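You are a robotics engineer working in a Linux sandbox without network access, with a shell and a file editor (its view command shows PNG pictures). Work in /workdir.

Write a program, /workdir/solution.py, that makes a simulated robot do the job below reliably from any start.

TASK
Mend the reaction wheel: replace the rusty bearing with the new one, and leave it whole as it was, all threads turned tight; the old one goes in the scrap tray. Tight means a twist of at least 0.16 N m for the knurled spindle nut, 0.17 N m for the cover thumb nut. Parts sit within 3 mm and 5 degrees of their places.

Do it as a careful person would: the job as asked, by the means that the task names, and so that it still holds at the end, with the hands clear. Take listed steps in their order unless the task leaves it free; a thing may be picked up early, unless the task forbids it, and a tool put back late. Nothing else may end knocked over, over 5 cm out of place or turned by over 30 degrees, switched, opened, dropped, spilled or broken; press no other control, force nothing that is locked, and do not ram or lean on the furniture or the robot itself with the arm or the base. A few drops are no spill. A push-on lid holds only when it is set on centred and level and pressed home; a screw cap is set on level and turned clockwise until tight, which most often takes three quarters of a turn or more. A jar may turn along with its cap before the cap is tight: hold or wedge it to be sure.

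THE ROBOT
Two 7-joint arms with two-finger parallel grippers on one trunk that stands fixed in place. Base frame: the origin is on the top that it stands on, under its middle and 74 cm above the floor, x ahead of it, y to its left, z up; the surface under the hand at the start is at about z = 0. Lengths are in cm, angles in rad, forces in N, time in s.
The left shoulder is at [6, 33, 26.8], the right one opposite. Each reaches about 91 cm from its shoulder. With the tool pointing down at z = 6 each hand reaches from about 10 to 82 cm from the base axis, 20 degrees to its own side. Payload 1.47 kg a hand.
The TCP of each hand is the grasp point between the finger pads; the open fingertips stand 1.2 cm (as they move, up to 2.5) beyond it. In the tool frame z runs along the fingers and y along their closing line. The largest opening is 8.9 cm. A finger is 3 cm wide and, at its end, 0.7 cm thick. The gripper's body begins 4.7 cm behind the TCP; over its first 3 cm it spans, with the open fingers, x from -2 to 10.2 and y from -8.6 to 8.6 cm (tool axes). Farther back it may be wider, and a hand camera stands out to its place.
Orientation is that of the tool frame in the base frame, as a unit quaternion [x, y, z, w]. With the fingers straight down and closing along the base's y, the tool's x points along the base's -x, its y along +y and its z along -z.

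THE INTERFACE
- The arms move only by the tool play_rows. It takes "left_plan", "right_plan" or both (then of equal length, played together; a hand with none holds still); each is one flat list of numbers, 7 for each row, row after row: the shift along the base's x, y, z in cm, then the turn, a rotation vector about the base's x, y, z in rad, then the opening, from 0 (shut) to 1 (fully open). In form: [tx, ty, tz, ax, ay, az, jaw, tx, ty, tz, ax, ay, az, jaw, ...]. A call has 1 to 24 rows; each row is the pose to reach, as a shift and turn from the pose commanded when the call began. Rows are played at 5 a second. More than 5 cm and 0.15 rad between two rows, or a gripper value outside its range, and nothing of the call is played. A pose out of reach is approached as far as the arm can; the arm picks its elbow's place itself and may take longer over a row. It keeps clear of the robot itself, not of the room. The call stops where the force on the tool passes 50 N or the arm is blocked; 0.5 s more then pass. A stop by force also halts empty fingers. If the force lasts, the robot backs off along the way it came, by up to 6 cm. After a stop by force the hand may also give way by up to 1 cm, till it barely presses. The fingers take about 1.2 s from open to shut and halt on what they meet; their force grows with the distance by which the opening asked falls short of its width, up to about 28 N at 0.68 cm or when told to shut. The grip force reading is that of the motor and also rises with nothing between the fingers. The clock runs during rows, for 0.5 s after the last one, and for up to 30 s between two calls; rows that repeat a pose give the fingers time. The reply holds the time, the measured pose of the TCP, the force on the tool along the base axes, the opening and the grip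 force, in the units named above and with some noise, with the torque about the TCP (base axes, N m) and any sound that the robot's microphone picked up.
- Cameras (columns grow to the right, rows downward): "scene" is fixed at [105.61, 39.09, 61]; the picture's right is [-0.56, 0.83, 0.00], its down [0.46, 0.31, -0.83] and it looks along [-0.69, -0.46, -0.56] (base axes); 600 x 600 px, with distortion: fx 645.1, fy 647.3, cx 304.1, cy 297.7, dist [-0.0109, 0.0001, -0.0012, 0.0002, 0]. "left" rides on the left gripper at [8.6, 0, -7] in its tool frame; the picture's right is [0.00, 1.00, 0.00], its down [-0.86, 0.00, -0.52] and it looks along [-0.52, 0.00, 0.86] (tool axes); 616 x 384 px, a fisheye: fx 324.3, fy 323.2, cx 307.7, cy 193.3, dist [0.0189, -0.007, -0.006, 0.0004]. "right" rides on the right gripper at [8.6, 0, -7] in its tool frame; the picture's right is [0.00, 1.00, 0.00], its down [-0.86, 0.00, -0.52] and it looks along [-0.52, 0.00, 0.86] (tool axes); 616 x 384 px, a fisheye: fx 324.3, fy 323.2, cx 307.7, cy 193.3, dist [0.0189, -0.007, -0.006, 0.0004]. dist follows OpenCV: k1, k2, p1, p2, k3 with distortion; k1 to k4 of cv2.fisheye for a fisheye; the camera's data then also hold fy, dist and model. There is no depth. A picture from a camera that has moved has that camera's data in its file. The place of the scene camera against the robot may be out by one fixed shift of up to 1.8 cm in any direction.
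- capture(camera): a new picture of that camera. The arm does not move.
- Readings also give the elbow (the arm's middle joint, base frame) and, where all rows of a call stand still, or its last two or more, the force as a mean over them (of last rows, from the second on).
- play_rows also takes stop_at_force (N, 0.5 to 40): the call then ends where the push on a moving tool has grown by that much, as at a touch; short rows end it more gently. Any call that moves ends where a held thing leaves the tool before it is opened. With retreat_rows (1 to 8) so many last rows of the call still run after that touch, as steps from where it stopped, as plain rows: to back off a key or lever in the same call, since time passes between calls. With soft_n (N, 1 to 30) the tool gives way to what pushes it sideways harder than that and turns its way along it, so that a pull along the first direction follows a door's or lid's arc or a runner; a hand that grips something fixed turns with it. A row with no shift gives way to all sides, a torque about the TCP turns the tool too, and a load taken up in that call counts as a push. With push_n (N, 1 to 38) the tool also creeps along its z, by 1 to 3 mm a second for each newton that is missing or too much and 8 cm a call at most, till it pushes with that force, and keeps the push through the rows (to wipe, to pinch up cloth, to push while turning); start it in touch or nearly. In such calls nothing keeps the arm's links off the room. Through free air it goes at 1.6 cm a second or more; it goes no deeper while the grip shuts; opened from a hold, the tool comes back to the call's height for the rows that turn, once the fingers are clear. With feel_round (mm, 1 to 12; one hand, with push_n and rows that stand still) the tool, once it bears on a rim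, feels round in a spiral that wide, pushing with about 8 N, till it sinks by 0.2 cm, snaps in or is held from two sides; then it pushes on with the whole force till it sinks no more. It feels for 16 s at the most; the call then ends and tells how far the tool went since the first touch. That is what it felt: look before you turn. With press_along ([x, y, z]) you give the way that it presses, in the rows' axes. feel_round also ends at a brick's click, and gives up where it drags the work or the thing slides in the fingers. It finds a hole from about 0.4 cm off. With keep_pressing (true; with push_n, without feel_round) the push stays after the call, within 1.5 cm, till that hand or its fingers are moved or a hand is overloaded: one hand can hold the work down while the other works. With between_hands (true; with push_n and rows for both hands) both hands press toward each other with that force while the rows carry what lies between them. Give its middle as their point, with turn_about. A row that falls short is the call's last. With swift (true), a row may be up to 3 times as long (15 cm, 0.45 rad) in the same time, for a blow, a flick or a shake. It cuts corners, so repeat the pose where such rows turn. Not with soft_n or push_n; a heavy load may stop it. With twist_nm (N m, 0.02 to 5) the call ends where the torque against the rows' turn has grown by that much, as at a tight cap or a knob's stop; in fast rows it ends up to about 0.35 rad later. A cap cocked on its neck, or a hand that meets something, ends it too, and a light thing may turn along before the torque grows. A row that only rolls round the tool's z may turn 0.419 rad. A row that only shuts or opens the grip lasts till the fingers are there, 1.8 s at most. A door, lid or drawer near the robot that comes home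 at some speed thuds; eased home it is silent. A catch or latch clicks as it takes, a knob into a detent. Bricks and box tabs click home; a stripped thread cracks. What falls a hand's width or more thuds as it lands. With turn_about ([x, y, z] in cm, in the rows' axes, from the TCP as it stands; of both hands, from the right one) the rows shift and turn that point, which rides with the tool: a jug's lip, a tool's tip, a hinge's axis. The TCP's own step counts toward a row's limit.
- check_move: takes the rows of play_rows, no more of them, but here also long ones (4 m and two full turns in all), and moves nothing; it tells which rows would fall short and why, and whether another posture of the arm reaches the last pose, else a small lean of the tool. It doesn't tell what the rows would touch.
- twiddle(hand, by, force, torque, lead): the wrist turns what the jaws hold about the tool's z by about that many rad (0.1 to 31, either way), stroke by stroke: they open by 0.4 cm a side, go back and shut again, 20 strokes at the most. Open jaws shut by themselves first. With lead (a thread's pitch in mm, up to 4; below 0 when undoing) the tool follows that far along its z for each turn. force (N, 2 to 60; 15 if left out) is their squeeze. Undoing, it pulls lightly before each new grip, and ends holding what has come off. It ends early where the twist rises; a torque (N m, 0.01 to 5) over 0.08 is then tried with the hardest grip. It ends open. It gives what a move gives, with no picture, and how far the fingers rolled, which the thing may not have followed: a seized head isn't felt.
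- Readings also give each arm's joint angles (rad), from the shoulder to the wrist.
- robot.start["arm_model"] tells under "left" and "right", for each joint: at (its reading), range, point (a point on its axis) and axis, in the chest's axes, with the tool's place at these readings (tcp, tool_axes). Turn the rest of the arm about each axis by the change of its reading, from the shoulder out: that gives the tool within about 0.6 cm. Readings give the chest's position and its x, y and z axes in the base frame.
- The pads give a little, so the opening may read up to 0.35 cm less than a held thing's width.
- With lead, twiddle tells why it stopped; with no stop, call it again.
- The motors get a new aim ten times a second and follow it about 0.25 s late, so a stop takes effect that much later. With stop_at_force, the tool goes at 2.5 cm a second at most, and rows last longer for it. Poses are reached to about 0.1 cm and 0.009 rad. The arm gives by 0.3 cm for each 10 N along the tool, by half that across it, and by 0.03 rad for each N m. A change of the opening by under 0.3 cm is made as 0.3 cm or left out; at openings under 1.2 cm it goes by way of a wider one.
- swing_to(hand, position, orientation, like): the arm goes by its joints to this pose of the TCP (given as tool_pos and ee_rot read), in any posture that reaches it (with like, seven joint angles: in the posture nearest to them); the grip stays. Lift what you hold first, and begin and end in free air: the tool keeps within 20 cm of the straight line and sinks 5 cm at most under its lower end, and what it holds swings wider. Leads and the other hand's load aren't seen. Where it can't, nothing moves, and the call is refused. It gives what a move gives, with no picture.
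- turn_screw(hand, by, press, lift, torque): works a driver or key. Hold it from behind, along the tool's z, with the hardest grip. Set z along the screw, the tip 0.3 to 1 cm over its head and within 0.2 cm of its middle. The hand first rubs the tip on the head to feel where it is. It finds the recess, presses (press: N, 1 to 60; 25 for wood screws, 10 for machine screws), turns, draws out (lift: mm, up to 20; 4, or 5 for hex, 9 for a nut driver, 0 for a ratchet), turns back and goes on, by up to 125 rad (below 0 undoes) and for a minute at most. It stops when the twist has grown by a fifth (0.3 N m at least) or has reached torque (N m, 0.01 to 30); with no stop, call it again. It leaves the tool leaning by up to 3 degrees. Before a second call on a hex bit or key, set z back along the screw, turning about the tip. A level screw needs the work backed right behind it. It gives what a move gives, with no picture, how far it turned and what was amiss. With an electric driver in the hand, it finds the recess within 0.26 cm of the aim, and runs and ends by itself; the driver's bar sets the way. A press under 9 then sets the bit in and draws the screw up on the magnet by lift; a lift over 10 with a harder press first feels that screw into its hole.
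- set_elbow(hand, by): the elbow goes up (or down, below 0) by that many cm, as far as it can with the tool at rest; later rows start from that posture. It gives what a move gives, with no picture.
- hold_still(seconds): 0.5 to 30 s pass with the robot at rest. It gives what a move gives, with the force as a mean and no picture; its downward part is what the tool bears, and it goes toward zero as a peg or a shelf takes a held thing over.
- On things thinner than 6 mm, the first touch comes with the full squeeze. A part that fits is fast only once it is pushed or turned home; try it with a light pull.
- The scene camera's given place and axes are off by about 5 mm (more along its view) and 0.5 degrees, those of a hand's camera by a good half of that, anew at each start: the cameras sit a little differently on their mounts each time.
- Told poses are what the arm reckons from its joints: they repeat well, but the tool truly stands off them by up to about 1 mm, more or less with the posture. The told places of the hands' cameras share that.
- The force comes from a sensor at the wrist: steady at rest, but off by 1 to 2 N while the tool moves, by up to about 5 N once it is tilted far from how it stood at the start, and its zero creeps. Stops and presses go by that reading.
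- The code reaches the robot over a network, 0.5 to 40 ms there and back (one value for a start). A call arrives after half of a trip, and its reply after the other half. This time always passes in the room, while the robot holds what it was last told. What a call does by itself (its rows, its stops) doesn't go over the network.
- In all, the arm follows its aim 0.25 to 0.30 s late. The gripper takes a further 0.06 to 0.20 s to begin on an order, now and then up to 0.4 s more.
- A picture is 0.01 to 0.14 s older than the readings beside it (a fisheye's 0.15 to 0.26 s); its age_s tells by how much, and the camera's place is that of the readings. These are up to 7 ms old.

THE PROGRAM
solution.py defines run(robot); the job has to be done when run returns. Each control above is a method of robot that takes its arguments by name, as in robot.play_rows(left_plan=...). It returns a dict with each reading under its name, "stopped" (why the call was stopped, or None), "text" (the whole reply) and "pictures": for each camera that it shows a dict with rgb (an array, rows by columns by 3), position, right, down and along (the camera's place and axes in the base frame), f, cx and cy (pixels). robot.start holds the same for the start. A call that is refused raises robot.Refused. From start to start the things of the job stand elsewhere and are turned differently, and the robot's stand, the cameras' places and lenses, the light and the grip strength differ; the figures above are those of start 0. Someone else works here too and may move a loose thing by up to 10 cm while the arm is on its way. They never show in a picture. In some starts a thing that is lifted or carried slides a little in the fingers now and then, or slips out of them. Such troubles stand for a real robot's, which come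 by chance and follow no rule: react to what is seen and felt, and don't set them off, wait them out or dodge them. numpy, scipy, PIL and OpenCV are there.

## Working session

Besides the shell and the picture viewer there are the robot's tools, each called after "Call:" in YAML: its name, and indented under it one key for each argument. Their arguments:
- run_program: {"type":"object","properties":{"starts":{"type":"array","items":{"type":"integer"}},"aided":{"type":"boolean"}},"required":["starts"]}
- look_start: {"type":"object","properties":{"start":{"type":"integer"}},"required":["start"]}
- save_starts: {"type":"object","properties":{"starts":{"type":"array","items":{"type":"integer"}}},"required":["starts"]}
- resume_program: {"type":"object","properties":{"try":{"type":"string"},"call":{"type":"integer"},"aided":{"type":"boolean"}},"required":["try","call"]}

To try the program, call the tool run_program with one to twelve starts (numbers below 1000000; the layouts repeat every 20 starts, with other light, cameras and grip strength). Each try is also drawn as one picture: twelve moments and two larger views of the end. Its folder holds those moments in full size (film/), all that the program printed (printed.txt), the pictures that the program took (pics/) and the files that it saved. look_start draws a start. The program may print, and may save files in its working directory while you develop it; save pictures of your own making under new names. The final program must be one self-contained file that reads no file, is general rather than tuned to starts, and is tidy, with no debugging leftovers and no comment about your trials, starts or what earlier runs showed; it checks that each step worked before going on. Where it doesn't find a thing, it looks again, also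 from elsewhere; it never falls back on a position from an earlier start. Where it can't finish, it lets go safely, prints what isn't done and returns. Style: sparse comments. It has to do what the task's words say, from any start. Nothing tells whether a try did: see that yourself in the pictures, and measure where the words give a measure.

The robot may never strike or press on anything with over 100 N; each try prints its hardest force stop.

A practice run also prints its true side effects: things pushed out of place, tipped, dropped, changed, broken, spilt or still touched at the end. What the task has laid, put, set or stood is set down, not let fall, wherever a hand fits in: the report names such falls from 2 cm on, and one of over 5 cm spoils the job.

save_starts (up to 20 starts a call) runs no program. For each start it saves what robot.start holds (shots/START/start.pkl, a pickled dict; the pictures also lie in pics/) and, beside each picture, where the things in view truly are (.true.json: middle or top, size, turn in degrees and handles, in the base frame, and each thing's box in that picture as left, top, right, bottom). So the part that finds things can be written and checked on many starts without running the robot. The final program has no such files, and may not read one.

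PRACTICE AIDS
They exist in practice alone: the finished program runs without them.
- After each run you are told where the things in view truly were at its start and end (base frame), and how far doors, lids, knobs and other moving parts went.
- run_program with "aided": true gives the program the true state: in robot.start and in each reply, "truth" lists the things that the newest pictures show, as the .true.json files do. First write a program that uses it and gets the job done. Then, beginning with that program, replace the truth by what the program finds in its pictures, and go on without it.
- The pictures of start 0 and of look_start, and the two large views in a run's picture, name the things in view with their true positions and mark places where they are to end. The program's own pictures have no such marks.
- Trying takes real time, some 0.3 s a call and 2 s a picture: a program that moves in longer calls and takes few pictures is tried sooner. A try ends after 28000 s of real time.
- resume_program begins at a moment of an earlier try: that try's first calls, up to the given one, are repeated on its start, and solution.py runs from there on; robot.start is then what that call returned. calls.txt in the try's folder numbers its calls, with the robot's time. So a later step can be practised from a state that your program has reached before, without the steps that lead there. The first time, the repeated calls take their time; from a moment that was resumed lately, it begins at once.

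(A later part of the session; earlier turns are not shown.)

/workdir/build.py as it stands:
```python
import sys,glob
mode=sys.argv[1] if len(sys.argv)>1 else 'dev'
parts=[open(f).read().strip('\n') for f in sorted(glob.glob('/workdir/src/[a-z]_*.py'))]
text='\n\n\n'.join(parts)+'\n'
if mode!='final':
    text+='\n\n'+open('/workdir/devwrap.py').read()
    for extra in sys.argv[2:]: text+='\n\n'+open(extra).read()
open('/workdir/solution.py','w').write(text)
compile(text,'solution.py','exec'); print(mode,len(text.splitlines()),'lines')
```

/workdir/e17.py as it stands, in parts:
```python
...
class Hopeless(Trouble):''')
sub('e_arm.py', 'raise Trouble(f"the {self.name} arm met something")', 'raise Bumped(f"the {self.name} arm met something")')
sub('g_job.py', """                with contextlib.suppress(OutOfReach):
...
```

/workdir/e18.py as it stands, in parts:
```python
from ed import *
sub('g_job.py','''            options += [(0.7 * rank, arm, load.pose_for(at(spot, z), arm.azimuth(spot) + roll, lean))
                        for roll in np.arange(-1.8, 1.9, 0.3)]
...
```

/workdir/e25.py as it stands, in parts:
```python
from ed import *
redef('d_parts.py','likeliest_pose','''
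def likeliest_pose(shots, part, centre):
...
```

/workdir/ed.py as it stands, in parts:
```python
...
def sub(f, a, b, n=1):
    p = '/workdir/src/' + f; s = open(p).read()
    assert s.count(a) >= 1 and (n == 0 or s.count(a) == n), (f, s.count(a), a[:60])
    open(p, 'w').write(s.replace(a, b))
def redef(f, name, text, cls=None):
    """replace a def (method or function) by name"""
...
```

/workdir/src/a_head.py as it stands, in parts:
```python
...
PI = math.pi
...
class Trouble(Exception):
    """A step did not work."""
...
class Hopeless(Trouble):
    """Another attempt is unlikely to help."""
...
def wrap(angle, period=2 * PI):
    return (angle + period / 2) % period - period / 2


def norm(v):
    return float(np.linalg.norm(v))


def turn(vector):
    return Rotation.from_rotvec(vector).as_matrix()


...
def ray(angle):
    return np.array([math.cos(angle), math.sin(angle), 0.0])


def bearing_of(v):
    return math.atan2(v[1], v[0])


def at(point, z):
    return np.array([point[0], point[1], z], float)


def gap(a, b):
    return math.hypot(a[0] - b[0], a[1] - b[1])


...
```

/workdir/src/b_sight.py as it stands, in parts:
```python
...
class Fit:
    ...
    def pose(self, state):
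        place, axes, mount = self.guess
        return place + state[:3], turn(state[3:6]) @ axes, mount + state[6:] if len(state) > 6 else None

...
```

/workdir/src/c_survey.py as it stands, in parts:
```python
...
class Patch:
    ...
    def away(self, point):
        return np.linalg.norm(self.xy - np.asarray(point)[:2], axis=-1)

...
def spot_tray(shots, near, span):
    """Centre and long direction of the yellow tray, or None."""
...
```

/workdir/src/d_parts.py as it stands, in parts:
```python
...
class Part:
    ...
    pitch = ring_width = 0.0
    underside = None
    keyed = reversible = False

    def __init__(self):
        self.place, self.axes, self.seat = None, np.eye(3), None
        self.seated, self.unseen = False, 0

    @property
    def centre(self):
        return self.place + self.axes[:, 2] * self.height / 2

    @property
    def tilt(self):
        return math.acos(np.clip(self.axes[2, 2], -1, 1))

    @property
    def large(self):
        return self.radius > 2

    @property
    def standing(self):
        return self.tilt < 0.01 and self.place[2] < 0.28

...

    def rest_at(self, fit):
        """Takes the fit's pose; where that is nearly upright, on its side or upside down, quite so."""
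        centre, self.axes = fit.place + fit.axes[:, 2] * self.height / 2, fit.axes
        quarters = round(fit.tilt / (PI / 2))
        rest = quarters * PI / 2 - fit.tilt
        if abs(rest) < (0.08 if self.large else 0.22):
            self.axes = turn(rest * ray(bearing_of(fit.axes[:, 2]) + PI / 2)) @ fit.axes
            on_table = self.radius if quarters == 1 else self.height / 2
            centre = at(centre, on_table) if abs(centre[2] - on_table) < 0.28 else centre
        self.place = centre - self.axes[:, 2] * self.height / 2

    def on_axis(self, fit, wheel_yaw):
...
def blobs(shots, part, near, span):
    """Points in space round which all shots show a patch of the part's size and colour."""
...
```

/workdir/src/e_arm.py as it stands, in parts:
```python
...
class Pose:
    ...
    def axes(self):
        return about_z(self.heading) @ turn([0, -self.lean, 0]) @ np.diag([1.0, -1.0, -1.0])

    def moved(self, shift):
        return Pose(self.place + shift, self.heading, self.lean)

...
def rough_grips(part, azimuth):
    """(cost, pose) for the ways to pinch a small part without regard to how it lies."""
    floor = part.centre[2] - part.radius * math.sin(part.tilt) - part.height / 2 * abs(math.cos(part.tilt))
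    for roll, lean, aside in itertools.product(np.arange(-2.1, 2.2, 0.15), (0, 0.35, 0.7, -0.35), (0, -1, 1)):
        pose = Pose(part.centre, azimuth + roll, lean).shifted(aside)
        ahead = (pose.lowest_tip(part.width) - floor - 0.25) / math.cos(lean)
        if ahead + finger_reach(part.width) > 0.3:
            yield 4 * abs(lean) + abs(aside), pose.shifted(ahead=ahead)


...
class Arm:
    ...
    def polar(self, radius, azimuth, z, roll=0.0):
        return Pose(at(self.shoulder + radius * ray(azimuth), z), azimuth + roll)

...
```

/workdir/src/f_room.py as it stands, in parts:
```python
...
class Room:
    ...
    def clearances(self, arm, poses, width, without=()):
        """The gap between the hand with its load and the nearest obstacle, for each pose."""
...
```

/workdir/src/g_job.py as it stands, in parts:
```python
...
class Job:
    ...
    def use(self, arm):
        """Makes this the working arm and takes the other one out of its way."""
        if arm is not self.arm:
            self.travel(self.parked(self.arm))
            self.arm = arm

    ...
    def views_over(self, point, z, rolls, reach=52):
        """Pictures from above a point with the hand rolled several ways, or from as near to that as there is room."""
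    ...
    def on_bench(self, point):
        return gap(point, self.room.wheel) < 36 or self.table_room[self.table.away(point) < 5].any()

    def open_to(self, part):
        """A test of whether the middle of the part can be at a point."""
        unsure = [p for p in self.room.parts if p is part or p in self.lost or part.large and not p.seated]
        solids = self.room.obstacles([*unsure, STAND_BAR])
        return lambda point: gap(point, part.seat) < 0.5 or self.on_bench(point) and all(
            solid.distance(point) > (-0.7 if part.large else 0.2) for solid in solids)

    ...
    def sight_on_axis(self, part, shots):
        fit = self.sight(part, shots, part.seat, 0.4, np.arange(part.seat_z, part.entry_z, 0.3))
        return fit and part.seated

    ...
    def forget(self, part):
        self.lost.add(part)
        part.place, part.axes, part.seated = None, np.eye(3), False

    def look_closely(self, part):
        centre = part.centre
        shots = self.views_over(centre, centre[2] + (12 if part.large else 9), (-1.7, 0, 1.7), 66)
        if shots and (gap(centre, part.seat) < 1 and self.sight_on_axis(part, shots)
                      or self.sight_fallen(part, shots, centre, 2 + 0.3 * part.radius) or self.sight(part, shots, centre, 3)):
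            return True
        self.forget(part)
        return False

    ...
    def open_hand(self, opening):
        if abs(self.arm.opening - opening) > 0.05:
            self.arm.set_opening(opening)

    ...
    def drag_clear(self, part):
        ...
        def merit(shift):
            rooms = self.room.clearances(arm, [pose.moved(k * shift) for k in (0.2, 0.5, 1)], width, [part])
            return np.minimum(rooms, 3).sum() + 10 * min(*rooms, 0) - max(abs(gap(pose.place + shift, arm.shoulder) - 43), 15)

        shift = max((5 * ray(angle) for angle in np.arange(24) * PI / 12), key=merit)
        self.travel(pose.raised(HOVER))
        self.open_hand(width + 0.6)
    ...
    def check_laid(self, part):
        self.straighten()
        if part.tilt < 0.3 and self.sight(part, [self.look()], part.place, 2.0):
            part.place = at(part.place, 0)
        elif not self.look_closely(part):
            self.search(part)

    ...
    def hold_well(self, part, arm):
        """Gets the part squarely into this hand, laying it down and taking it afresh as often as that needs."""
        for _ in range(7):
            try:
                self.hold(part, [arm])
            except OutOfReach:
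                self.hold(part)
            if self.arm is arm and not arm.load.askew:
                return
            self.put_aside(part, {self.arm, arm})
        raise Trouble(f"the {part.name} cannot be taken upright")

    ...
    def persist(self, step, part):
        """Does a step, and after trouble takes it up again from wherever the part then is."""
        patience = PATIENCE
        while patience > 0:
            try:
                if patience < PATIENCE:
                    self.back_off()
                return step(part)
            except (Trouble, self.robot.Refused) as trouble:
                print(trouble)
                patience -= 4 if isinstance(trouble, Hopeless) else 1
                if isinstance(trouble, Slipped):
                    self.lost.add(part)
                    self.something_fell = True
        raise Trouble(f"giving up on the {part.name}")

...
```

```bash
cd /workdir && cat src/a_head.py; cat devwrap.py; cat x_drop.py; cat x_loop.py; cat ev.py
```

```text
"""Replaces the bearing of the reaction wheel. Lengths in cm, angles in rad, forces in N."""
import contextlib
import itertools
import math

import cv2
import numpy as np
from scipy import ndimage
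from scipy.spatial.transform import Rotation

PI = math.pi
UP = np.array([0.0, 0.0, 1.0])
EITHER = (1, -1)
STUD_SPAN = 6.8
TRAY = (12.0, 9.0, 2.5)
TRAY_FLOOR = 0.4


class Trouble(Exception):
    """A step did not work."""


class OutOfReach(Trouble):
    """The hand cannot get to a place."""


class Bumped(Trouble):
    """The arm ran into something."""


class Hopeless(Trouble):
    """Another attempt is unlikely to help."""


class Slipped(Trouble):
    """The held part left the fingers."""


def wrap(angle, period=2 * PI):
    return (angle + period / 2) % period - period / 2


def norm(v):
    return float(np.linalg.norm(v))


def turn(vector):
    return Rotation.from_rotvec(vector).as_matrix()


def about_z(angle):
    return turn([0.0, 0.0, angle])


def rotvec(matrix):
    return Rotation.from_matrix(matrix).as_rotvec()


def ray(angle):
    return np.array([math.cos(angle), math.sin(angle), 0.0])


def bearing_of(v):
    return math.atan2(v[1], v[0])


def at(point, z):
    return np.array([point[0], point[1], z], float)


def gap(a, b):
    return math.hypot(a[0] - b[0], a[1] - b[1])


def beyond(a, b):
    """Signed distance to a corner, from the signed distances to its two faces."""
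    return np.hypot(np.maximum(a, 0), np.maximum(b, 0)) + np.minimum(np.maximum(a, b), 0)
# ---------------- development harness ----------------
import sys, time, pickle, traceback, os
np.set_printoptions(precision=2, suppress=True, linewidth=200)
LOG = open('log.txt', 'w', buffering=1)
def log(*a): print(*a, file=LOG)
def f2(v, n=2): return '[' + ' '.join('%.*f' % (n, x) for x in v) + ']'
JOB = [None]; SHOTS = []; TRUTH = [None]
TNAME = {'thumb nut': 'thumb nut', 'spindle nut': 'spindle nut', 'cover': 'wheel cover', 'flywheel': 'flywheel', 'new bearing': 'new bearing', 'rusty bearing': 'rusty'}
def true_of(part, near):
    c = [t for t in TRUTH[0] or [] if TNAME[part.name] in t['name'] and 'centre' in t]
    if not c: return None
    t = min(c, key=lambda t: norm(np.array(t['centre']) - near))
    return np.array(t['centre']) - part.height / 2 * UP, t['yaw'], t['tilt']
def versus(part, place):
    t = true_of(part, place)
    return 'truth -' if t is None else 'err %s yaw %s tilt %s%s' % (f2(place - t[0]), t[1], t[2], ' BAD' if norm(place - t[0]) > 0.35 else '')
class Proxy:
    def __init__(s, robot):
        s._r, s.start, s.Refused, s.n, s.t0, s.seen = robot, robot.start, robot.Refused, 0, time.time(), set()
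    def __getattr__(s, name):
        def call(**kw):
            s.n += 1
            who = '<'.join(f.name for f in traceback.extract_stack()[-2::-1] if not f.name.startswith('_') and f.name not in ('play', 'go', 'hold', 'rest', 'look', 'run', 'real_run', '_run_code', '_run_module', '_run_module_code', 'run_path', 'main', 'play_together', 'persist', '<module>', 'inner', '<genexpr>', '<listcomp>'))[:30]
            try: o = getattr(s._r, name)(**kw)
            except s.Refused as e:
                log(s.n, name, who, 'REFUSED', str(e)[:300]); raise
            if name == 'check_move':
                if 'fall short' in o['text']: log(s.n, 'check', who, o['text'][:260].replace('\n', ' '))
                return o
            hands = [h for h in ('left', 'right') if h + '_plan' in kw or h == kw.get('hand') or name == 'hold_still' and h == JOB[0].arm.name]
            opts = {k: v for k, v in kw.items() if not k.endswith('_plan') and k not in ('camera', 'hand', 'seconds')}
            for h in hands:
                R = Rotation.from_quat(o[h + '_ee_rot']).as_matrix()
                log(s.n, '%.0f' % o['time_s'], h[0], who, len(kw.get(h + '_plan', ())) // 7 or name[:4], ' '.join('%s=%s' % (k[:5], v) for k, v in opts.items()), f2(o[h + '_tool_pos']), 'h%.2f' % bearing_of(R[:, 0]),
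                    'l%.3f' % math.acos(min(1, -R[2, 2])), 'F' + f2(o.get(h + '_mean force', o[h + '_wrist_force']), 1), 'T' + f2(o[h + '_wrist_torque']), 'w%.2f' % o[h + '_grip_width'],
                    'j%.2f' % o[h + '_joint angles'][6], 'e%d' % o[h + '_elbow'][2], 'STOP ' + o['stopped'][:60] if o['stopped'] else '', 'REACH' if 'out of reach' in o['text'] else '',
                    {k: str(v)[:160] for k, v in o.items() if not k.startswith(('left', 'right', 'chest', 'stop')) and k not in ('time_s', 'truth', 'pictures', 'text')} or '')
            kind = (name, tuple(sorted(opts)), (o['stopped'] or '')[:25])
            if kind not in s.seen and name != 'capture':
                s.seen.add(kind); open('texts.txt', 'a').write('== %d %s\n%s\n' % (s.n, kind, o['text']))
            if name == 'capture':
                TRUTH[0] = o.get('truth'); h = kw['camera']; job = JOB[0]
                if h != 'scene':
                    arm = job.arms[h == 'right']; place, axes = arm.place, arm.axes
                    SHOTS.append(dict(n=s.n, k=len(SHOTS), who=who, hand=h, place=place, axes=axes, width=arm.width, mount=arm.mount.copy(), truth=TRUTH[0],
                                      load=arm.load and (arm.load.part.name, arm.load.offset.copy(), arm.load.axes.copy()),
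                                      parts=[(p.name, None if p.place is None else p.place.copy(), p.axes.copy(), p.seated) for p in job.room.parts],
                                      eye=np.array(o['pictures'][h]['position'])))
                    pickle.dump(SHOTS, open('shots.pkl', 'wb'))
                    if arm.load and TRUTH[0]: log('   held', arm.load.part.name, 'offset', f2(arm.load.offset), versus(arm.load.part, place + axes @ arm.load.offset))
            return o
        return call
def spy(cls, name, after=None, before=None):
    real = getattr(cls, name)
    def inner(self, *a, **k):
        if before: before(self, *a, **k)
        out = real(self, *a, **k)
        if after: after(self, out, *a, **k)
        return out
    setattr(cls, name, inner)
spy(Job, '__init__', lambda s, out, *a: JOB.__setitem__(0, s))
spy(Job, 'sight', lambda s, fit, part, shots, near, span, *a, **k: log('   sight', part.name, 'shot', len(SHOTS) - 1, 'span', span, *(('at', f2(fit.place), 'yaw %.1f sup %.2f n %d' % (math.degrees(fit.yaw), fit.support, fit.count), versus(part, fit.place)) if fit else ('NONE', versus(part, np.array(near, float))))))
spy(Job, 'sight_fallen', lambda s, fit, part, shots, near, span: log('   fallen', part.name, 'shot', len(SHOTS) - 1, 'n', len(shots), 'span', span, *(('at', f2(part.centre), 'tilt %.0f sup %.2f' % (math.degrees(part.tilt), fit.support), versus(part, part.centre - part.height / 2 * UP)) if fit else ('NONE', versus(part, np.array(near, float))))))
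spy(Job, 'check_laid', lambda s, out, part: log('   laid', part.name, 'LOST' * (part in s.lost), 'tilt %.0f' % math.degrees(part.tilt), versus(part, part.centre - part.height / 2 * UP)))
spy(Job, 'check_load', lambda s, ok: log('   check_load', ok, 'shot', len(SHOTS) - 1, f2(s.arm.load.offset), 'lean %.3f' % s.arm.load.lean, versus(s.arm.load.part, s.arm.place + s.arm.axes @ s.arm.load.offset)))
spy(Job, 'check_seat', lambda s, out, part: log('   seat ok', part.name, versus(part, part.seat)))
spy(Job, 'calibrate', lambda s, out, *a: log('   calibrated', s.arm.name, f2(s.arm.mount, 3), 'wheel', f2(s.room.wheel), '%.1f' % math.degrees(s.room.wheel_yaw), versus(s.cover, s.cover.seat)))
spy(Job, 'survey', lambda s, out: log('   survey tray', s.room.tray, 'new', s.new.place, 'leaflet', s.room.leaflet and (s.room.leaflet.foot, s.room.leaflet.back), 'merits', [round(s.merit(a), 2) for a in s.arms]))
def _save(s, step, part):
    log('=== STEP', step.__name__, part.name, 'call', s.robot.n, 'real %.0f cpu %.0f' % (time.time() - s.robot.t0, time.process_time()))
    r = s.robot; s.robot = None
    for a in s.arms: a.robot = None
    try: pickle.dump(_plain(s), open('state_%d.pkl' % r.n, 'wb'))
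    except Exception as e: log('no pickle', repr(e))
    s.robot = r
    for a in s.arms: a.robot = r
import io
class _P(pickle.Pickler):
    def persistent_id(self, o): return o.__name__ if isinstance(o, type) and globals().get(o.__name__) is o and o.__module__ == __name__ else None
    def reducer_override(self, o):
        if type(o).__module__ == __name__ and not isinstance(o, type) and not callable(o): return (object.__new__, (type(o),), o.__dict__)
        return NotImplemented
class _U(pickle.Unpickler):
    def persistent_load(self, name): return globals()[name]
def _plain(o):
    b = io.BytesIO(); _P(b).dump(o); return b.getvalue()
def load_state(path): return _U(io.BytesIO(pickle.load(open(path, 'rb')))).load()
spy(Job, 'persist', None, _save)
_print = print
def print(*a, **k):
    _print(*a, **k)
    if 'file' not in k: _print('!!!', *a, file=LOG)
real_run = run
def run(robot):
    p = Proxy(robot)
    try: real_run(p)
    except Exception:
        log(traceback.format_exc()); _print(traceback.format_exc()[-300:])
    log('END calls', p.n, 'real %.0f cpu %.0f' % (time.time() - p.t0, time.process_time()))
# drop tests: let go of carried parts at random moments
import random
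RND = random.Random(); DROPPED = {}; DROP_P = [0.6]
_real_travel = Job.travel
def _travel(self, goal, without=()):
    arm = self.arm
    step = traceback.extract_stack()
    key = (id(arm.load.part), 'on' if any(f.name == 'put_on' for f in step) else 'off') if arm.load else None
    if key and key not in DROPPED and gap(arm.pose.place, goal.place) > 6:
        DROPPED[key] = 1
        if RND.random() < DROP_P[0]:
            arm.tend_elbow(goal)
            rows = self.room.route(arm, goal, without)
            if rows:
                k = RND.randrange(0, min(len(rows), 20)); part = arm.load.part
                rows = (rows + rows[-1:] * 3)[:k + 3]; load, arm.load = arm.load, None
                arm.play(rows, [0] * k + [part.width + 2.5] * 3)
                log('   DROP', part.name, key[1], 'row', k, 'at', f2(rows[k].place), 'from wheel %.1f' % gap(rows[k].place, self.room.wheel))
                arm.load = load
                arm.play([arm.pose] * 2, [0, 0])
    return _real_travel(self, goal, without)
Job.travel = _travel
_rr = real_run
def real_run(robot):
    RND.seed(int(robot.start['left_tool_pos'][0] * 1000) + int(robot.start['right_tool_pos'][1] * 77000))
    _rr(robot)
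# repeated drops of small parts beside obstacles
import random
def real_run(robot):
    rnd = random.Random(int(robot.start['left_tool_pos'][0] * 1000) + int(robot.start['right_tool_pos'][1] * 77000))
    job = Job(robot); job.survey(); room = job.room; arm = job.main
    def take(p): job.hold_well(p, job.main)
    def drops(part, count):
        try: job.persist(take, part)
        except Trouble as t: print('XX cannot start', t); return
        for k in range(count):
            for _ in range(400):
                solid = rnd.choice([o for o in room.obstacles([part]) if getattr(o, 'top', 0) in (TRAY[2], 1.0) or o is room.leaflet])
                p = at(room.wheel + np.array([rnd.uniform(-35, 35), rnd.uniform(-35, 35), 0]), 0)
                if not (1.0 < solid.distance(p) < 3.5 and job.on_bench(p) and not room.in_tray(p) and gap(p, arm.shoulder) < 66): continue
                pose = arm.load.pose_for(at(p, rnd.uniform(4, 7)), arm.azimuth(p) + rnd.uniform(-1.8, 1.8), rnd.choice((0, 0.3, -0.3, 0.5)))
                if not arm.in_range(pose) or room.clearances(arm, [pose], 5.5)[0] < 0.8: continue
                try: job.travel(pose); break
                except OutOfReach: continue
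                except Slipped: break
            arm.load = None; arm.set_opening(part.width + 2)
            log('   DROP', part.name, 'off row 0 at', f2(arm.place), 'from wheel %.1f' % gap(arm.place, room.wheel))
            part.place, part.axes, part.seated = at(arm.place, 0), np.eye(3), False; job.lost.add(part); job.something_fell = True
            n0 = robot.n
            try: job.back_off(); job.persist(take, part); print('XX ok', part.name, robot.n - n0)
            except Trouble as t:
                print('XX FAILED', part.name, robot.n - n0)
                job.withdraw(); return
        job.persist(job.put_aside, part)
    try:
        drops(job.thumb_nuts[0], 3); drops(job.thumb_nuts[1], 2); drops(job.new, 2)
        job.persist(job.put_aside, job.cover); drops(job.spindle_nut, 3)
    except Trouble as t: print('XX stop', t)
    job.withdraw()
import sys,glob,re,itertools
for d in sorted(glob.glob(f'/workdir/runs/{sys.argv[1]}_start*')):
    if len(sys.argv)>2 and d.split('start')[-1] not in sys.argv[2:]: continue
    out=[];n=0
    for l in open(d+'/log.txt'):
        if l[0].isdigit(): n=int(l.split()[0]); continue
        if 'DROP' in l: out.append('\n  %d DROP '%n+re.sub(r' off row 0|from wheel.*','',l.strip()[5:]))
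        elif l.startswith('!!!'): out.append(l[4:].strip().replace('the ','')[:60])
        elif l.startswith('END'): out.append('\n  '+l.strip())
    txt='; '.join((f'{c}x ' if (c:=len(list(g)))>1 else '')+k for k,g in itertools.groupby(out))
    lines=txt.split('\n'); ok=[l for l in lines if re.search(r'\] ?; XX ok',l)]
    print('==',d.split('/')[-1],'plain ok:',len(ok)); print('\n'.join(l[:330] for l in lines if l not in ok and l.strip()))
```

```bash
cd /workdir && cp -r src src_bak5 && cat > e26.py <<'EOF'
from ed import *
sub('d_parts.py', '''    @property
    def large(self):''', '''    @property
    def depth(self):
        """How far the part reaches below its centre."""
        return max(radius * math.sin(self.tilt) + (self.height / 2 - z) * math.cos(self.tilt)
                   for _, _, radius, z in self.body.circles)

    @property
    def large(self):''')
redef('d_parts.py', 'rest_at', '''
    def rest_at(self, fit):
        """Takes the fit's pose; where that is nearly upright, on its side, upside down or on the table, quite so."""
        centre, self.axes = fit.place + fit.axes[:, 2] * self.height / 2, fit.axes
        rest = -wrap(fit.tilt, PI / 2)
        if abs(rest) < (0.08 if self.large else 0.22):
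            self.axes = turn(rest * ray(bearing_of(fit.axes[:, 2]) + PI / 2)) @ fit.axes
        if centre[2] < self.depth + 0.28:
            centre = at(centre, self.depth)
        self.place = centre - self.axes[:, 2] * self.height / 2
''')
sub('e_arm.py', "    floor = part.centre[2] - part.radius * math.sin(part.tilt) - part.height / 2 * abs(math.cos(part.tilt))\n",
    "    floor = part.centre[2] - part.depth\n")
redef('g_job.py', 'search', '''
    def leads(self, part, shots, near, span):
        """Points where the part seems to be, the likeliest first."""
        for hunt in self.sight_fallen, self.sight:
            if hunt(part, shots, near, span):
                yield part.centre
        if span < 30 and len(shots) > 1:
            yield from list(filter(self.open_to(part), blobs(shots, part, near, span)))[:2]

    def search(self, part):
        """Looks for a part from ever more places, and has a closer look at whatever seems to be it."""
        room, dismissed = self.room, []
        near = room.wheel if part.place is None else part.place
        self.open_hand(Arm.OPEN)
        stations = [(self.arm, *station) for station in ((near, 18, 16), (near, 28, 28), (room.wheel, 30, 45))]
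        stations += [(arm, arm.polar(42, arm.side * azimuth, 0).place, 30, 38)
                     for arm in sorted(self.arms, key=lambda a: a is not self.arm) for azimuth in (-0.6, 0.1, 0.9)]
        for arm, point, z, span in [station for station in stations if self.on_bench(station[1])]:
            self.forget(part)
            self.use(arm)
            shots = self.views_over(point, z, (-1.9, 0, 1.9), 64 if z < 20 else 54)
            if not shots:
                continue
            if room.tray is not None:
                room.tray, room.tray_yaw = spot_tray(shots, room.tray, 11) or (room.tray, room.tray_yaw)
            if gap(point, part.seat) < span and self.sight_on_axis(part, shots):
                return
            for lead in self.leads(part, shots, point, span):
                if sum(gap(lead, other) < 2 for other in dismissed) < 2 and self.look_closely(part, lead):
                    return
                dismissed.append(lead)
        self.forget(part)
        part.place = near
        raise Hopeless(f"the {part.name} was not found")
''')
sub('g_job.py', '''    def look_closely(self, part):
        centre = part.centre
''', '''    def look_closely(self, part, centre):
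''')
sub('g_job.py', "elif not self.look_closely(part):", "elif not self.look_closely(part, part.centre):")
sub('g_job.py', '''                if isinstance(trouble, Slipped):
                    self.lost.add(part)
                    self.something_fell = True
''', '''                self.something_fell |= isinstance(trouble, Slipped)
                if isinstance(trouble, (Slipped, OutOfReach)) and not (self.arm.load or part.seated):
                    self.lost.add(part)
''')
sub('g_job.py', '''            rooms = self.room.clearances(arm, [pose.moved(k * shift) for k in (0.2, 0.5, 1)], width, [part])
            return np.minimum(rooms, 3).sum() + 10 * min(*rooms, 0) - max(abs(gap(pose.place + shift, arm.shoulder) - 43), 15)

        shift = max((5 * ray(angle) for angle in np.arange(24) * PI / 12), key=merit)
''', '''            goal = pose.place + shift
            rooms = self.room.clearances(arm, [pose.moved(k * shift) for k in (0.15, 0.4, 0.7, 1)], width, [part])
            return (np.minimum(rooms, 3).sum() + 10 * min(*rooms, 0) - max(abs(gap(goal, arm.shoulder) - 43), 15)
                    + min(self.table_room.flat[self.table.away(goal).argmin()], 4) - 0.6 * norm(shift)
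                    - 5 * sum(gap(goal, other.place) < 4 for other in self.failed_grips))

        shift = max((size * ray(angle) for size in (5, 9) for angle in np.arange(24) * PI / 12), key=merit)
        self.failed_grips.append(pose)
''')
sub('g_job.py', '''        raise Trouble(f"the {part.name} cannot be taken upright")''', '''        self.taken_spots.append(part.centre)
        raise Trouble(f"the {part.name} cannot be taken upright")''')
EOF
python3 e26.py && python3 build.py dev && cat t36.py cs.py off.py; sed -n 1,174p src/b_sight.py | grep -n "class Shape" -A28
```

```text
dev 2293 lines
exec(open('/workdir/off.py').read())
cases=pickle.load(open('/tmp/cases39.pkl','rb'))
NAMES={'thumb nut':ThumbNut,'spindle nut':SpindleNut,'new bearing':NewBearing}
def after(c):
    calls=sorted(int(f.split('_')[-1][:-4]) for f in glob.glob(f"/workdir/runs/{c['run']}/state_*.pkl"))
    return state(c['run'],min(x for x in calls if x>=c['b']))
for i in map(int,sys.argv[1:]):
    c=cases[i]; job=after(c); room=job.room
    part=min((p for p in room.parts if p.name==c['part'] and p.place is not None and not p.seated),key=lambda p:gap(p.place,c['at']) if i!=3 else gap(p.place,(37.9,16.1)))
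    print('==',i,c['run'],part.name,part.centre,'tilt %.2f'%part.tilt,'leaflet',room.leaflet and (room.leaflet.foot,round(room.leaflet.back,2)))
    width=math.hypot(part.width,part.height)
    for grips,w,opening in [(g,w,w+p) for g,w,p in kinds_of_grip(part)]+[(rough_grips,part.width,width+0.6)]:
        for arm in job.arms:
            arm.load=None
            P=[p for _,p in grips(part,arm.azimuth(part.centre)) if p.lowest_tip(w)>0 and abs(arm.roll_for(p))<ROLL_LIMIT]
            Q=[p for p in P if arm.in_range(p) and arm.in_range(p.raised(HOVER))]
            if not Q: print('  ',grips.__name__,arm.name,len(P),'none in range'); continue
            rooms=np.min([room.clearances(arm,[p.raised(z) for p in Q],opening,[part]) for z in (0,3,HOVER)],axis=0); k=rooms.argmax(); p=Q[k]
            balls=hand_balls(opening); pts=p.place+balls[:,:3]@p.axes.T
            o=min(room.obstacles([part]),key=lambda o:(o.distance(pts)-balls[:,3]).min()); d=o.distance(pts)-balls[:,3]
            print('  ',grips.__name__,'%.1f'%opening,arm.name,len(P),len(Q),'ok',(rooms>0.05).sum(),'best %.2f roll %.1f lean %.2f'%(rooms[k],arm.roll_for(p),p.lean),'ball',balls[d.argmin()],'%.2f'%d.min(),'leaflet' if o is room.leaflet else o.top)
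import sys,pickle
import numpy as np
cases=pickle.load(open('/tmp/cases39.pkl','rb'))
for i in map(int,sys.argv[2:]):
    c=cases[i]; n=0; k=0; print('==',i,c['run'])
    for l in open('/workdir/runs/'+c['run']+'/log.txt'):
        if l[0].isdigit(): n=int(l.split()[0]); continue
        if c['a']<n<=c['b'] and k<int(sys.argv[1]): print(n,l.strip()[:140]); k+=1
# offline: load a saved job state
import os, sys
os.makedirs('/tmp/off', exist_ok=True); os.chdir('/tmp/off')
__name__ = 'solution'
exec(compile(open('/workdir/solution.py').read(), 'solution.py', 'exec'))
import glob
def state(run, call=None):
    f = sorted(glob.glob(f'/workdir/runs/{run}/state_*.pkl'), key=lambda f: int(f.split('_')[-1][:-4]))
    return load_state(f[-1] if call is None else f'/workdir/runs/{run}/state_{call}.pkl')
81:class Shape:
82-    """The edges of a thing in its own frame.
83-
84-    solids: upright cylinders (x, y, radius, bottom, top); circles: (x, y, radius, z); lines: end pairs;
85-    flanks: whether the sides of the solids count as edges.
86-    """
87-
88-    def __init__(self, solids=(), circles=(), lines=(), spacing=0.3, flanks=False):
89-        self.solids, self.circles, self.lines = list(solids), list(circles), list(lines)
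90-        self.spacing, self.flanks = spacing, flanks
91-
92-    def line(self, a, b):
93-        a, b = np.array(a, float), np.array(b, float)
94-        count = max(2, round(norm(b - a) / self.spacing))
95-        share = (np.arange(count)[:, None] + 0.5) / count
96-        return a + (b - a) * share, np.tile((b - a) / norm(b - a), (count, 1))
97-
98-    def circle(self, x, y, radius, z):
99-        angle = np.linspace(0, 2 * PI, int(np.clip(2 * PI * radius / self.spacing, 20, 72)), endpoint=False)
100-        cos, sin, nil = np.cos(angle), np.sin(angle), np.zeros_like(angle)
101-        return np.c_[x + radius * cos, y + radius * sin, nil + z], np.c_[-sin, cos, nil]
102-
103-    def edges(self, eye):
104-        """Edge points and their directions, as far as the thing itself does not hide them."""
105-        pieces = [self.circle(*c) for c in self.circles] + [self.line(*ends) for ends in self.lines]
106-        for x, y, radius, bottom, top in self.solids * self.flanks:
107-            away = gap(eye, (x, y))
108-            for side in EITHER * (away > 3 * radius and top - bottom > 0.5):
109-                foot = (x, y, 0) + radius * ray(bearing_of(eye[:2] - (x, y)) + side * math.acos(radius / away))
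```

```bash
cd /workdir && sed -i 's/drops(job.thumb_nuts\[0\], 3); drops(job.thumb_nuts\[1\], 2); drops(job.new, 2)/drops(job.thumb_nuts[0], 2); drops(job.thumb_nuts[1], 1); drops(job.new, 2)/' x_loop.py && sed -i 's/^import random$/import random\nPATIENCE = 8/' x_loop.py && python3 build.py dev x_loop.py
```

```text
dev 2329 lines
```

Call:
run_program:
  starts: [300,301,302,303,304,305,306,313]
  aided: true

```text
start 300: the program ran to its end; ended at 1163 s after 793 calls; force stops 0; side effects: none; picture: runs/040_start300/film.png
truly, at the start (base frame, cm): new bearing middle [66.8, 2.5, 0.7], turned -43.0 degrees; domed wheel cover middle [55.5, 3.7, 6.9], turned -180.0 degrees; cover thumb nut middle [62.3, 3.7, 6.6], turned -180.0 degrees; cover thumb nut middle [48.7, 3.7, 6.6], turned -180.0 degrees; scrap top [29.2, -13.7, 0.4], turned -144.0 degrees; leaflet middle [65.1, -21.0, 13.3], turned -167.0 degrees; scrap tray middle [29.2, -13.7, 1.3], turned -144.0 degrees
truly, at the end (base frame, cm): 
XX ok thumb nut 61
XX ok thumb nut 94
the fingers missed the thumb nut
XX ok thumb nut 108
XX ok new bearing 38
XX ok new bearing 65
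XX ok spindle nut 41
XX ok spindle nut 94
XX ok spindle nut 43

start 301: the program ran to its end; ended at 1554 s after 1053 calls; force stops 0; side effects: rw spindle nut on the floor; picture: runs/040_start301/film.png
truly, at the start (base frame, cm): new bearing middle [54.2, 34.7, 0.7], turned 31.0 degrees; domed wheel cover middle [29.6, 20.6, 6.9], turned -135.0 degrees; cover thumb nut middle [34.4, 25.5, 6.6], turned -135.0 degrees; cover thumb nut middle [24.7, 15.8, 6.6], turned -135.0 degrees; scrap top [14.6, -3.8, 0.4], turned -162.0 degrees; leaflet middle [52.5, 10.0, 13.3], turned -127.0 degrees; wiring chart middle [70.1, -19.9, 13.3], turned 45.0 degrees; scrap tray middle [14.6, -3.8, 1.3], turned -162.0 degrees
truly, at the end (base frame, cm): new bearing middle [32.1, 43.6, 0.7], turned -179.0 degrees; brass flywheel middle [29.6, 20.6, 4.7], turned -135.0 degrees; domed wheel cover middle [30.1, -15.9, 1.7], turned 117.0 degrees; knurled spindle nut middle [-56.1, -6.6, -73.2], turned -38.0 degrees; cover thumb nut middle [42.6, 30.6, 1.0], turned 163.0 degrees; cover thumb nut middle [36.6, 36.6, 1.0], turned -47.0 degrees; scrap top [14.6, -3.8, 0.4], turned -162.0 degrees
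XX ok thumb nut 68
the thumb nut lay so that the hand could not take it
XX ok thumb nut 130
XX ok thumb nut 37
the new bearing slipped out of the fingers
XX ok new bearing 43
the left arm fell short
XX ok new bearing 78
XX ok spindle nut 41
XX ok spindle nut 44
the spindle nut was not found
the fingers missed the spindle nut
the spindle nut was not found
XX FAILED spindle nut 329

start 302: the program ran to its end; ended at 1670 s after 1222 calls; force stops 0; side effects: none; picture: runs/040_start302/film.png
truly, at the start (base frame, cm): new bearing middle [25.8, 5.3, 0.7], turned 6.0 degrees; domed wheel cover middle [44.5, -3.7, 6.9], turned 0.0 degrees; cover thumb nut middle [37.7, -3.7, 6.6], turned 0.0 degrees; cover thumb nut middle [51.3, -3.7, 6.6], turned 0.0 degrees; scrap top [76.0, -8.7, 0.4], turned 1.0 degrees; leaflet middle [56.4, 26.5, 13.3], turned -4.0 degrees
truly, at the end (base frame, cm): new bearing middle [33.0, -17.6, 0.7], turned 58.0 degrees; brass flywheel middle [44.5, -3.7, 4.7], turned 0.0 degrees; domed wheel cover middle [22.4, 20.0, 1.7], turned 72.0 degrees; knurled spindle nut middle [42.5, 9.8, 0.8], turned -10.0 degrees; cover thumb nut middle [55.1, -17.8, 1.0], turned 150.0 degrees; cover thumb nut middle [28.0, -4.2, 1.0], turned 161.0 degrees; scrap top [76.0, -8.7, 0.4], turned 1.0 degrees; wiring chart middle [44.5, 53.6, 13.3], turned 180.0 degrees
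XX ok thumb nut 61
the thumb nut cannot be taken upright
XX ok thumb nut 298
XX ok thumb nut 130
XX ok new bearing 41
the left arm met something
XX ok new bearing 113
XX ok spindle nut 98
XX ok spindle nut 168
XX ok spindle nut 64

start 303: the program ran to its end; ended at 1241 s after 834 calls; force stops 0; side effects: none; picture: runs/040_start303/film.png
truly, at the start (base frame, cm): new bearing middle [21.1, 26.2, 0.7], turned -132.0 degrees; domed wheel cover middle [21.3, 10.5, 6.9], turned -90.0 degrees; cover thumb nut middle [21.3, 17.3, 6.6], turned -90.0 degrees; cover thumb nut middle [21.3, 3.7, 6.6], turned -90.0 degrees; scrap top [18.8, -22.1, 0.4], turned -84.0 degrees; leaflet middle [51.4, 1.7, 13.3], turned -92.0 degrees; wiring chart middle [78.6, 10.5, 13.3], turned 90.0 degrees
truly, at the end (base frame, cm): new bearing middle [34.4, 11.5, 0.7], turned -107.0 degrees; brass flywheel middle [21.3, 10.5, 4.7], turned -90.0 degrees; domed wheel cover middle [32.9, 29.1, 1.7], turned -114.0 degrees; knurled spindle nut middle [34.4, 3.5, 0.8], turned -48.0 degrees; cover thumb nut middle [31.8, -5.2, 1.0], turned 104.0 degrees; cover thumb nut middle [24.4, -7.6, 1.0], turned 77.0 degrees; scrap top [18.7, -22.1, 0.4], turned -84.0 degrees
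the thumb nut lay so that the hand could not take it
XX ok thumb nut 127
XX ok thumb nut 154
XX ok thumb nut 41
XX ok new bearing 39
XX ok new bearing 39
XX ok spindle nut 71
XX ok spindle nut 42
XX ok spindle nut 41

start 304: the program ran to its end; ended at 1555 s after 1168 calls; force stops 0; side effects: rw spindle nut on the floor; picture: runs/040_start304/film.png
truly, at the start (base frame, cm): new bearing middle [35.6, 26.0, 0.7], turned -25.0 degrees; domed wheel cover middle [29.6, 13.6, 6.9], turned -135.0 degrees; cover thumb nut middle [34.4, 18.4, 6.6], turned -135.0 degrees; cover thumb nut middle [24.7, 8.8, 6.6], turned -135.0 degrees; scrap top [17.0, -7.5, 0.4], turned -158.0 degrees; leaflet middle [51.5, 1.9, 13.3], turned -137.0 degrees
truly, at the end (base frame, cm): new bearing middle [44.0, 30.6, 0.7], turned -34.0 degrees; brass flywheel middle [29.6, 13.6, 4.7], turned -135.0 degrees; domed wheel cover middle [33.1, 41.6, 1.7], turned -162.0 degrees; cover thumb nut middle [44.1, 22.1, 1.0], turned 70.0 degrees; scrap top [17.0, -7.4, 0.4], turned -158.0 degrees
XX ok thumb nut 92
no way to get the hand there
no way to get the hand there
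no way to get the hand there
no way to get the hand there
no way to get the hand there
no way to get the hand there
no way to get the hand there
no way to get the hand there
XX FAILED thumb nut 350
XX ok thumb nut 42
XX ok new bearing 100
XX ok new bearing 41
the spindle nut was not found
the spindle nut was not found
XX FAILED spindle nut 310

start 305: the program ran to its end; ended at 1184 s after 942 calls; force stops 0; side effects: none; picture: runs/040_start305/film.png
truly, at the start (base frame, cm): new bearing middle [36.8, 18.9, 0.7], turned -25.0 degrees; domed wheel cover middle [26.3, 15.5, 6.9], turned -90.0 degrees; cover thumb nut middle [26.3, 22.3, 6.6], turned -90.0 degrees; cover thumb nut middle [26.3, 8.7, 6.6], turned -90.0 degrees; scrap top [23.4, -18.5, 0.4], turned -62.0 degrees; leaflet middle [54.5, 20.7, 13.3], turned -94.0 degrees; scrap tray middle [23.4, -18.5, 1.3], turned -62.0 degrees
truly, at the end (base frame, cm): 
no way to get the hand there
no way to get the hand there
no way to get the hand there
no way to get the hand there
no way to get the hand there
no way to get the hand there
no way to get the hand there
no way to get the hand there
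XX FAILED thumb nut 355
XX ok thumb nut 38
XX ok new bearing 39
XX ok new bearing 58
XX ok spindle nut 41
XX ok spindle nut 38
XX ok spindle nut 103

start 306: the program ran to its end; ended at 1495 s after 1031 calls; force stops 0; side effects: none; picture: runs/040_start306/film.png
truly, at the start (base frame, cm): new bearing middle [47.2, 33.7, 0.7], turned 105.0 degrees; domed wheel cover middle [33.1, 17.1, 6.9], turned -135.0 degrees; cover thumb nut middle [37.9, 21.9, 6.6], turned -135.0 degrees; cover thumb nut middle [28.3, 12.3, 6.6], turned -135.0 degrees; scrap top [20.6, -3.9, 0.4], turned -75.0 degrees; leaflet middle [45.9, -7.7, 13.3], turned -133.0 degrees; scrap tray middle [20.6, -3.9, 1.3], turned -75.0 degrees
truly, at the end (base frame, cm): new bearing middle [32.6, 42.1, 0.7], turned -147.0 degrees; brass flywheel middle [33.1, 17.1, 4.7], turned -135.0 degrees; domed wheel cover middle [63.1, 24.5, 1.7], turned 171.0 degrees; knurled spindle nut middle [17.6, 9.1, 0.8], turned -52.0 degrees; cover thumb nut middle [48.6, 24.5, 1.0], turned 141.0 degrees; cover thumb nut middle [37.1, 35.1, 1.0], turned -169.0 degrees; scrap top [20.3, -3.9, 0.4], turned -76.0 degrees
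XX ok thumb nut 92
XX ok thumb nut 64
the fingers met something at the thumb nut
the fingers met something at the thumb nut
the thumb nut slipped out of the fingers
XX ok thumb nut 206
XX ok new bearing 43
XX ok new bearing 70
XX ok spindle nut 103
the left arm fell short
XX ok spindle nut 163
XX ok spindle nut 40

start 313: the program ran to its end; ended at 1711 s after 1371 calls; force stops 0; side effects: none; picture: runs/040_start313/film.png
truly, at the start (base frame, cm): new bearing middle [29.6, 21.5, 0.7], turned -69.0 degrees; domed wheel cover middle [22.5, 13.6, 6.9], turned -135.0 degrees; cover thumb nut middle [27.3, 18.4, 6.6], turned -135.0 degrees; cover thumb nut middle [17.7, 8.8, 6.6], turned -135.0 degrees; scrap top [9.7, -17.4, 0.4], turned -150.0 degrees; leaflet middle [44.7, -3.1, 13.3], turned -146.0 degrees; wiring chart middle [63.0, -27.0, 13.3], turned 45.0 degrees
truly, at the end (base frame, cm): new bearing middle [35.0, 29.1, 0.7], turned 87.0 degrees; brass flywheel middle [22.5, 13.6, 4.7], turned -135.0 degrees; domed wheel cover middle [26.9, 49.0, 1.7], turned 37.0 degrees; knurled spindle nut middle [29.6, -8.0, 1.1], turned 66.0 degrees; cover thumb nut middle [39.5, 13.5, 1.0], turned -68.0 degrees; cover thumb nut middle [38.5, 20.6, 1.0], turned 59.0 degrees; scrap top [9.7, -17.4, 0.4], turned -150.0 degrees
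XX ok thumb nut 335
XX ok thumb nut 91
XX ok thumb nut 158
XX ok new bearing 38
the new bearing slipped out of the fingers
XX ok new bearing 83
XX ok spindle nut 86
the spindle nut was not found
no way to get the hand there
the spindle nut was not found
XX FAILED spindle nut 341
```

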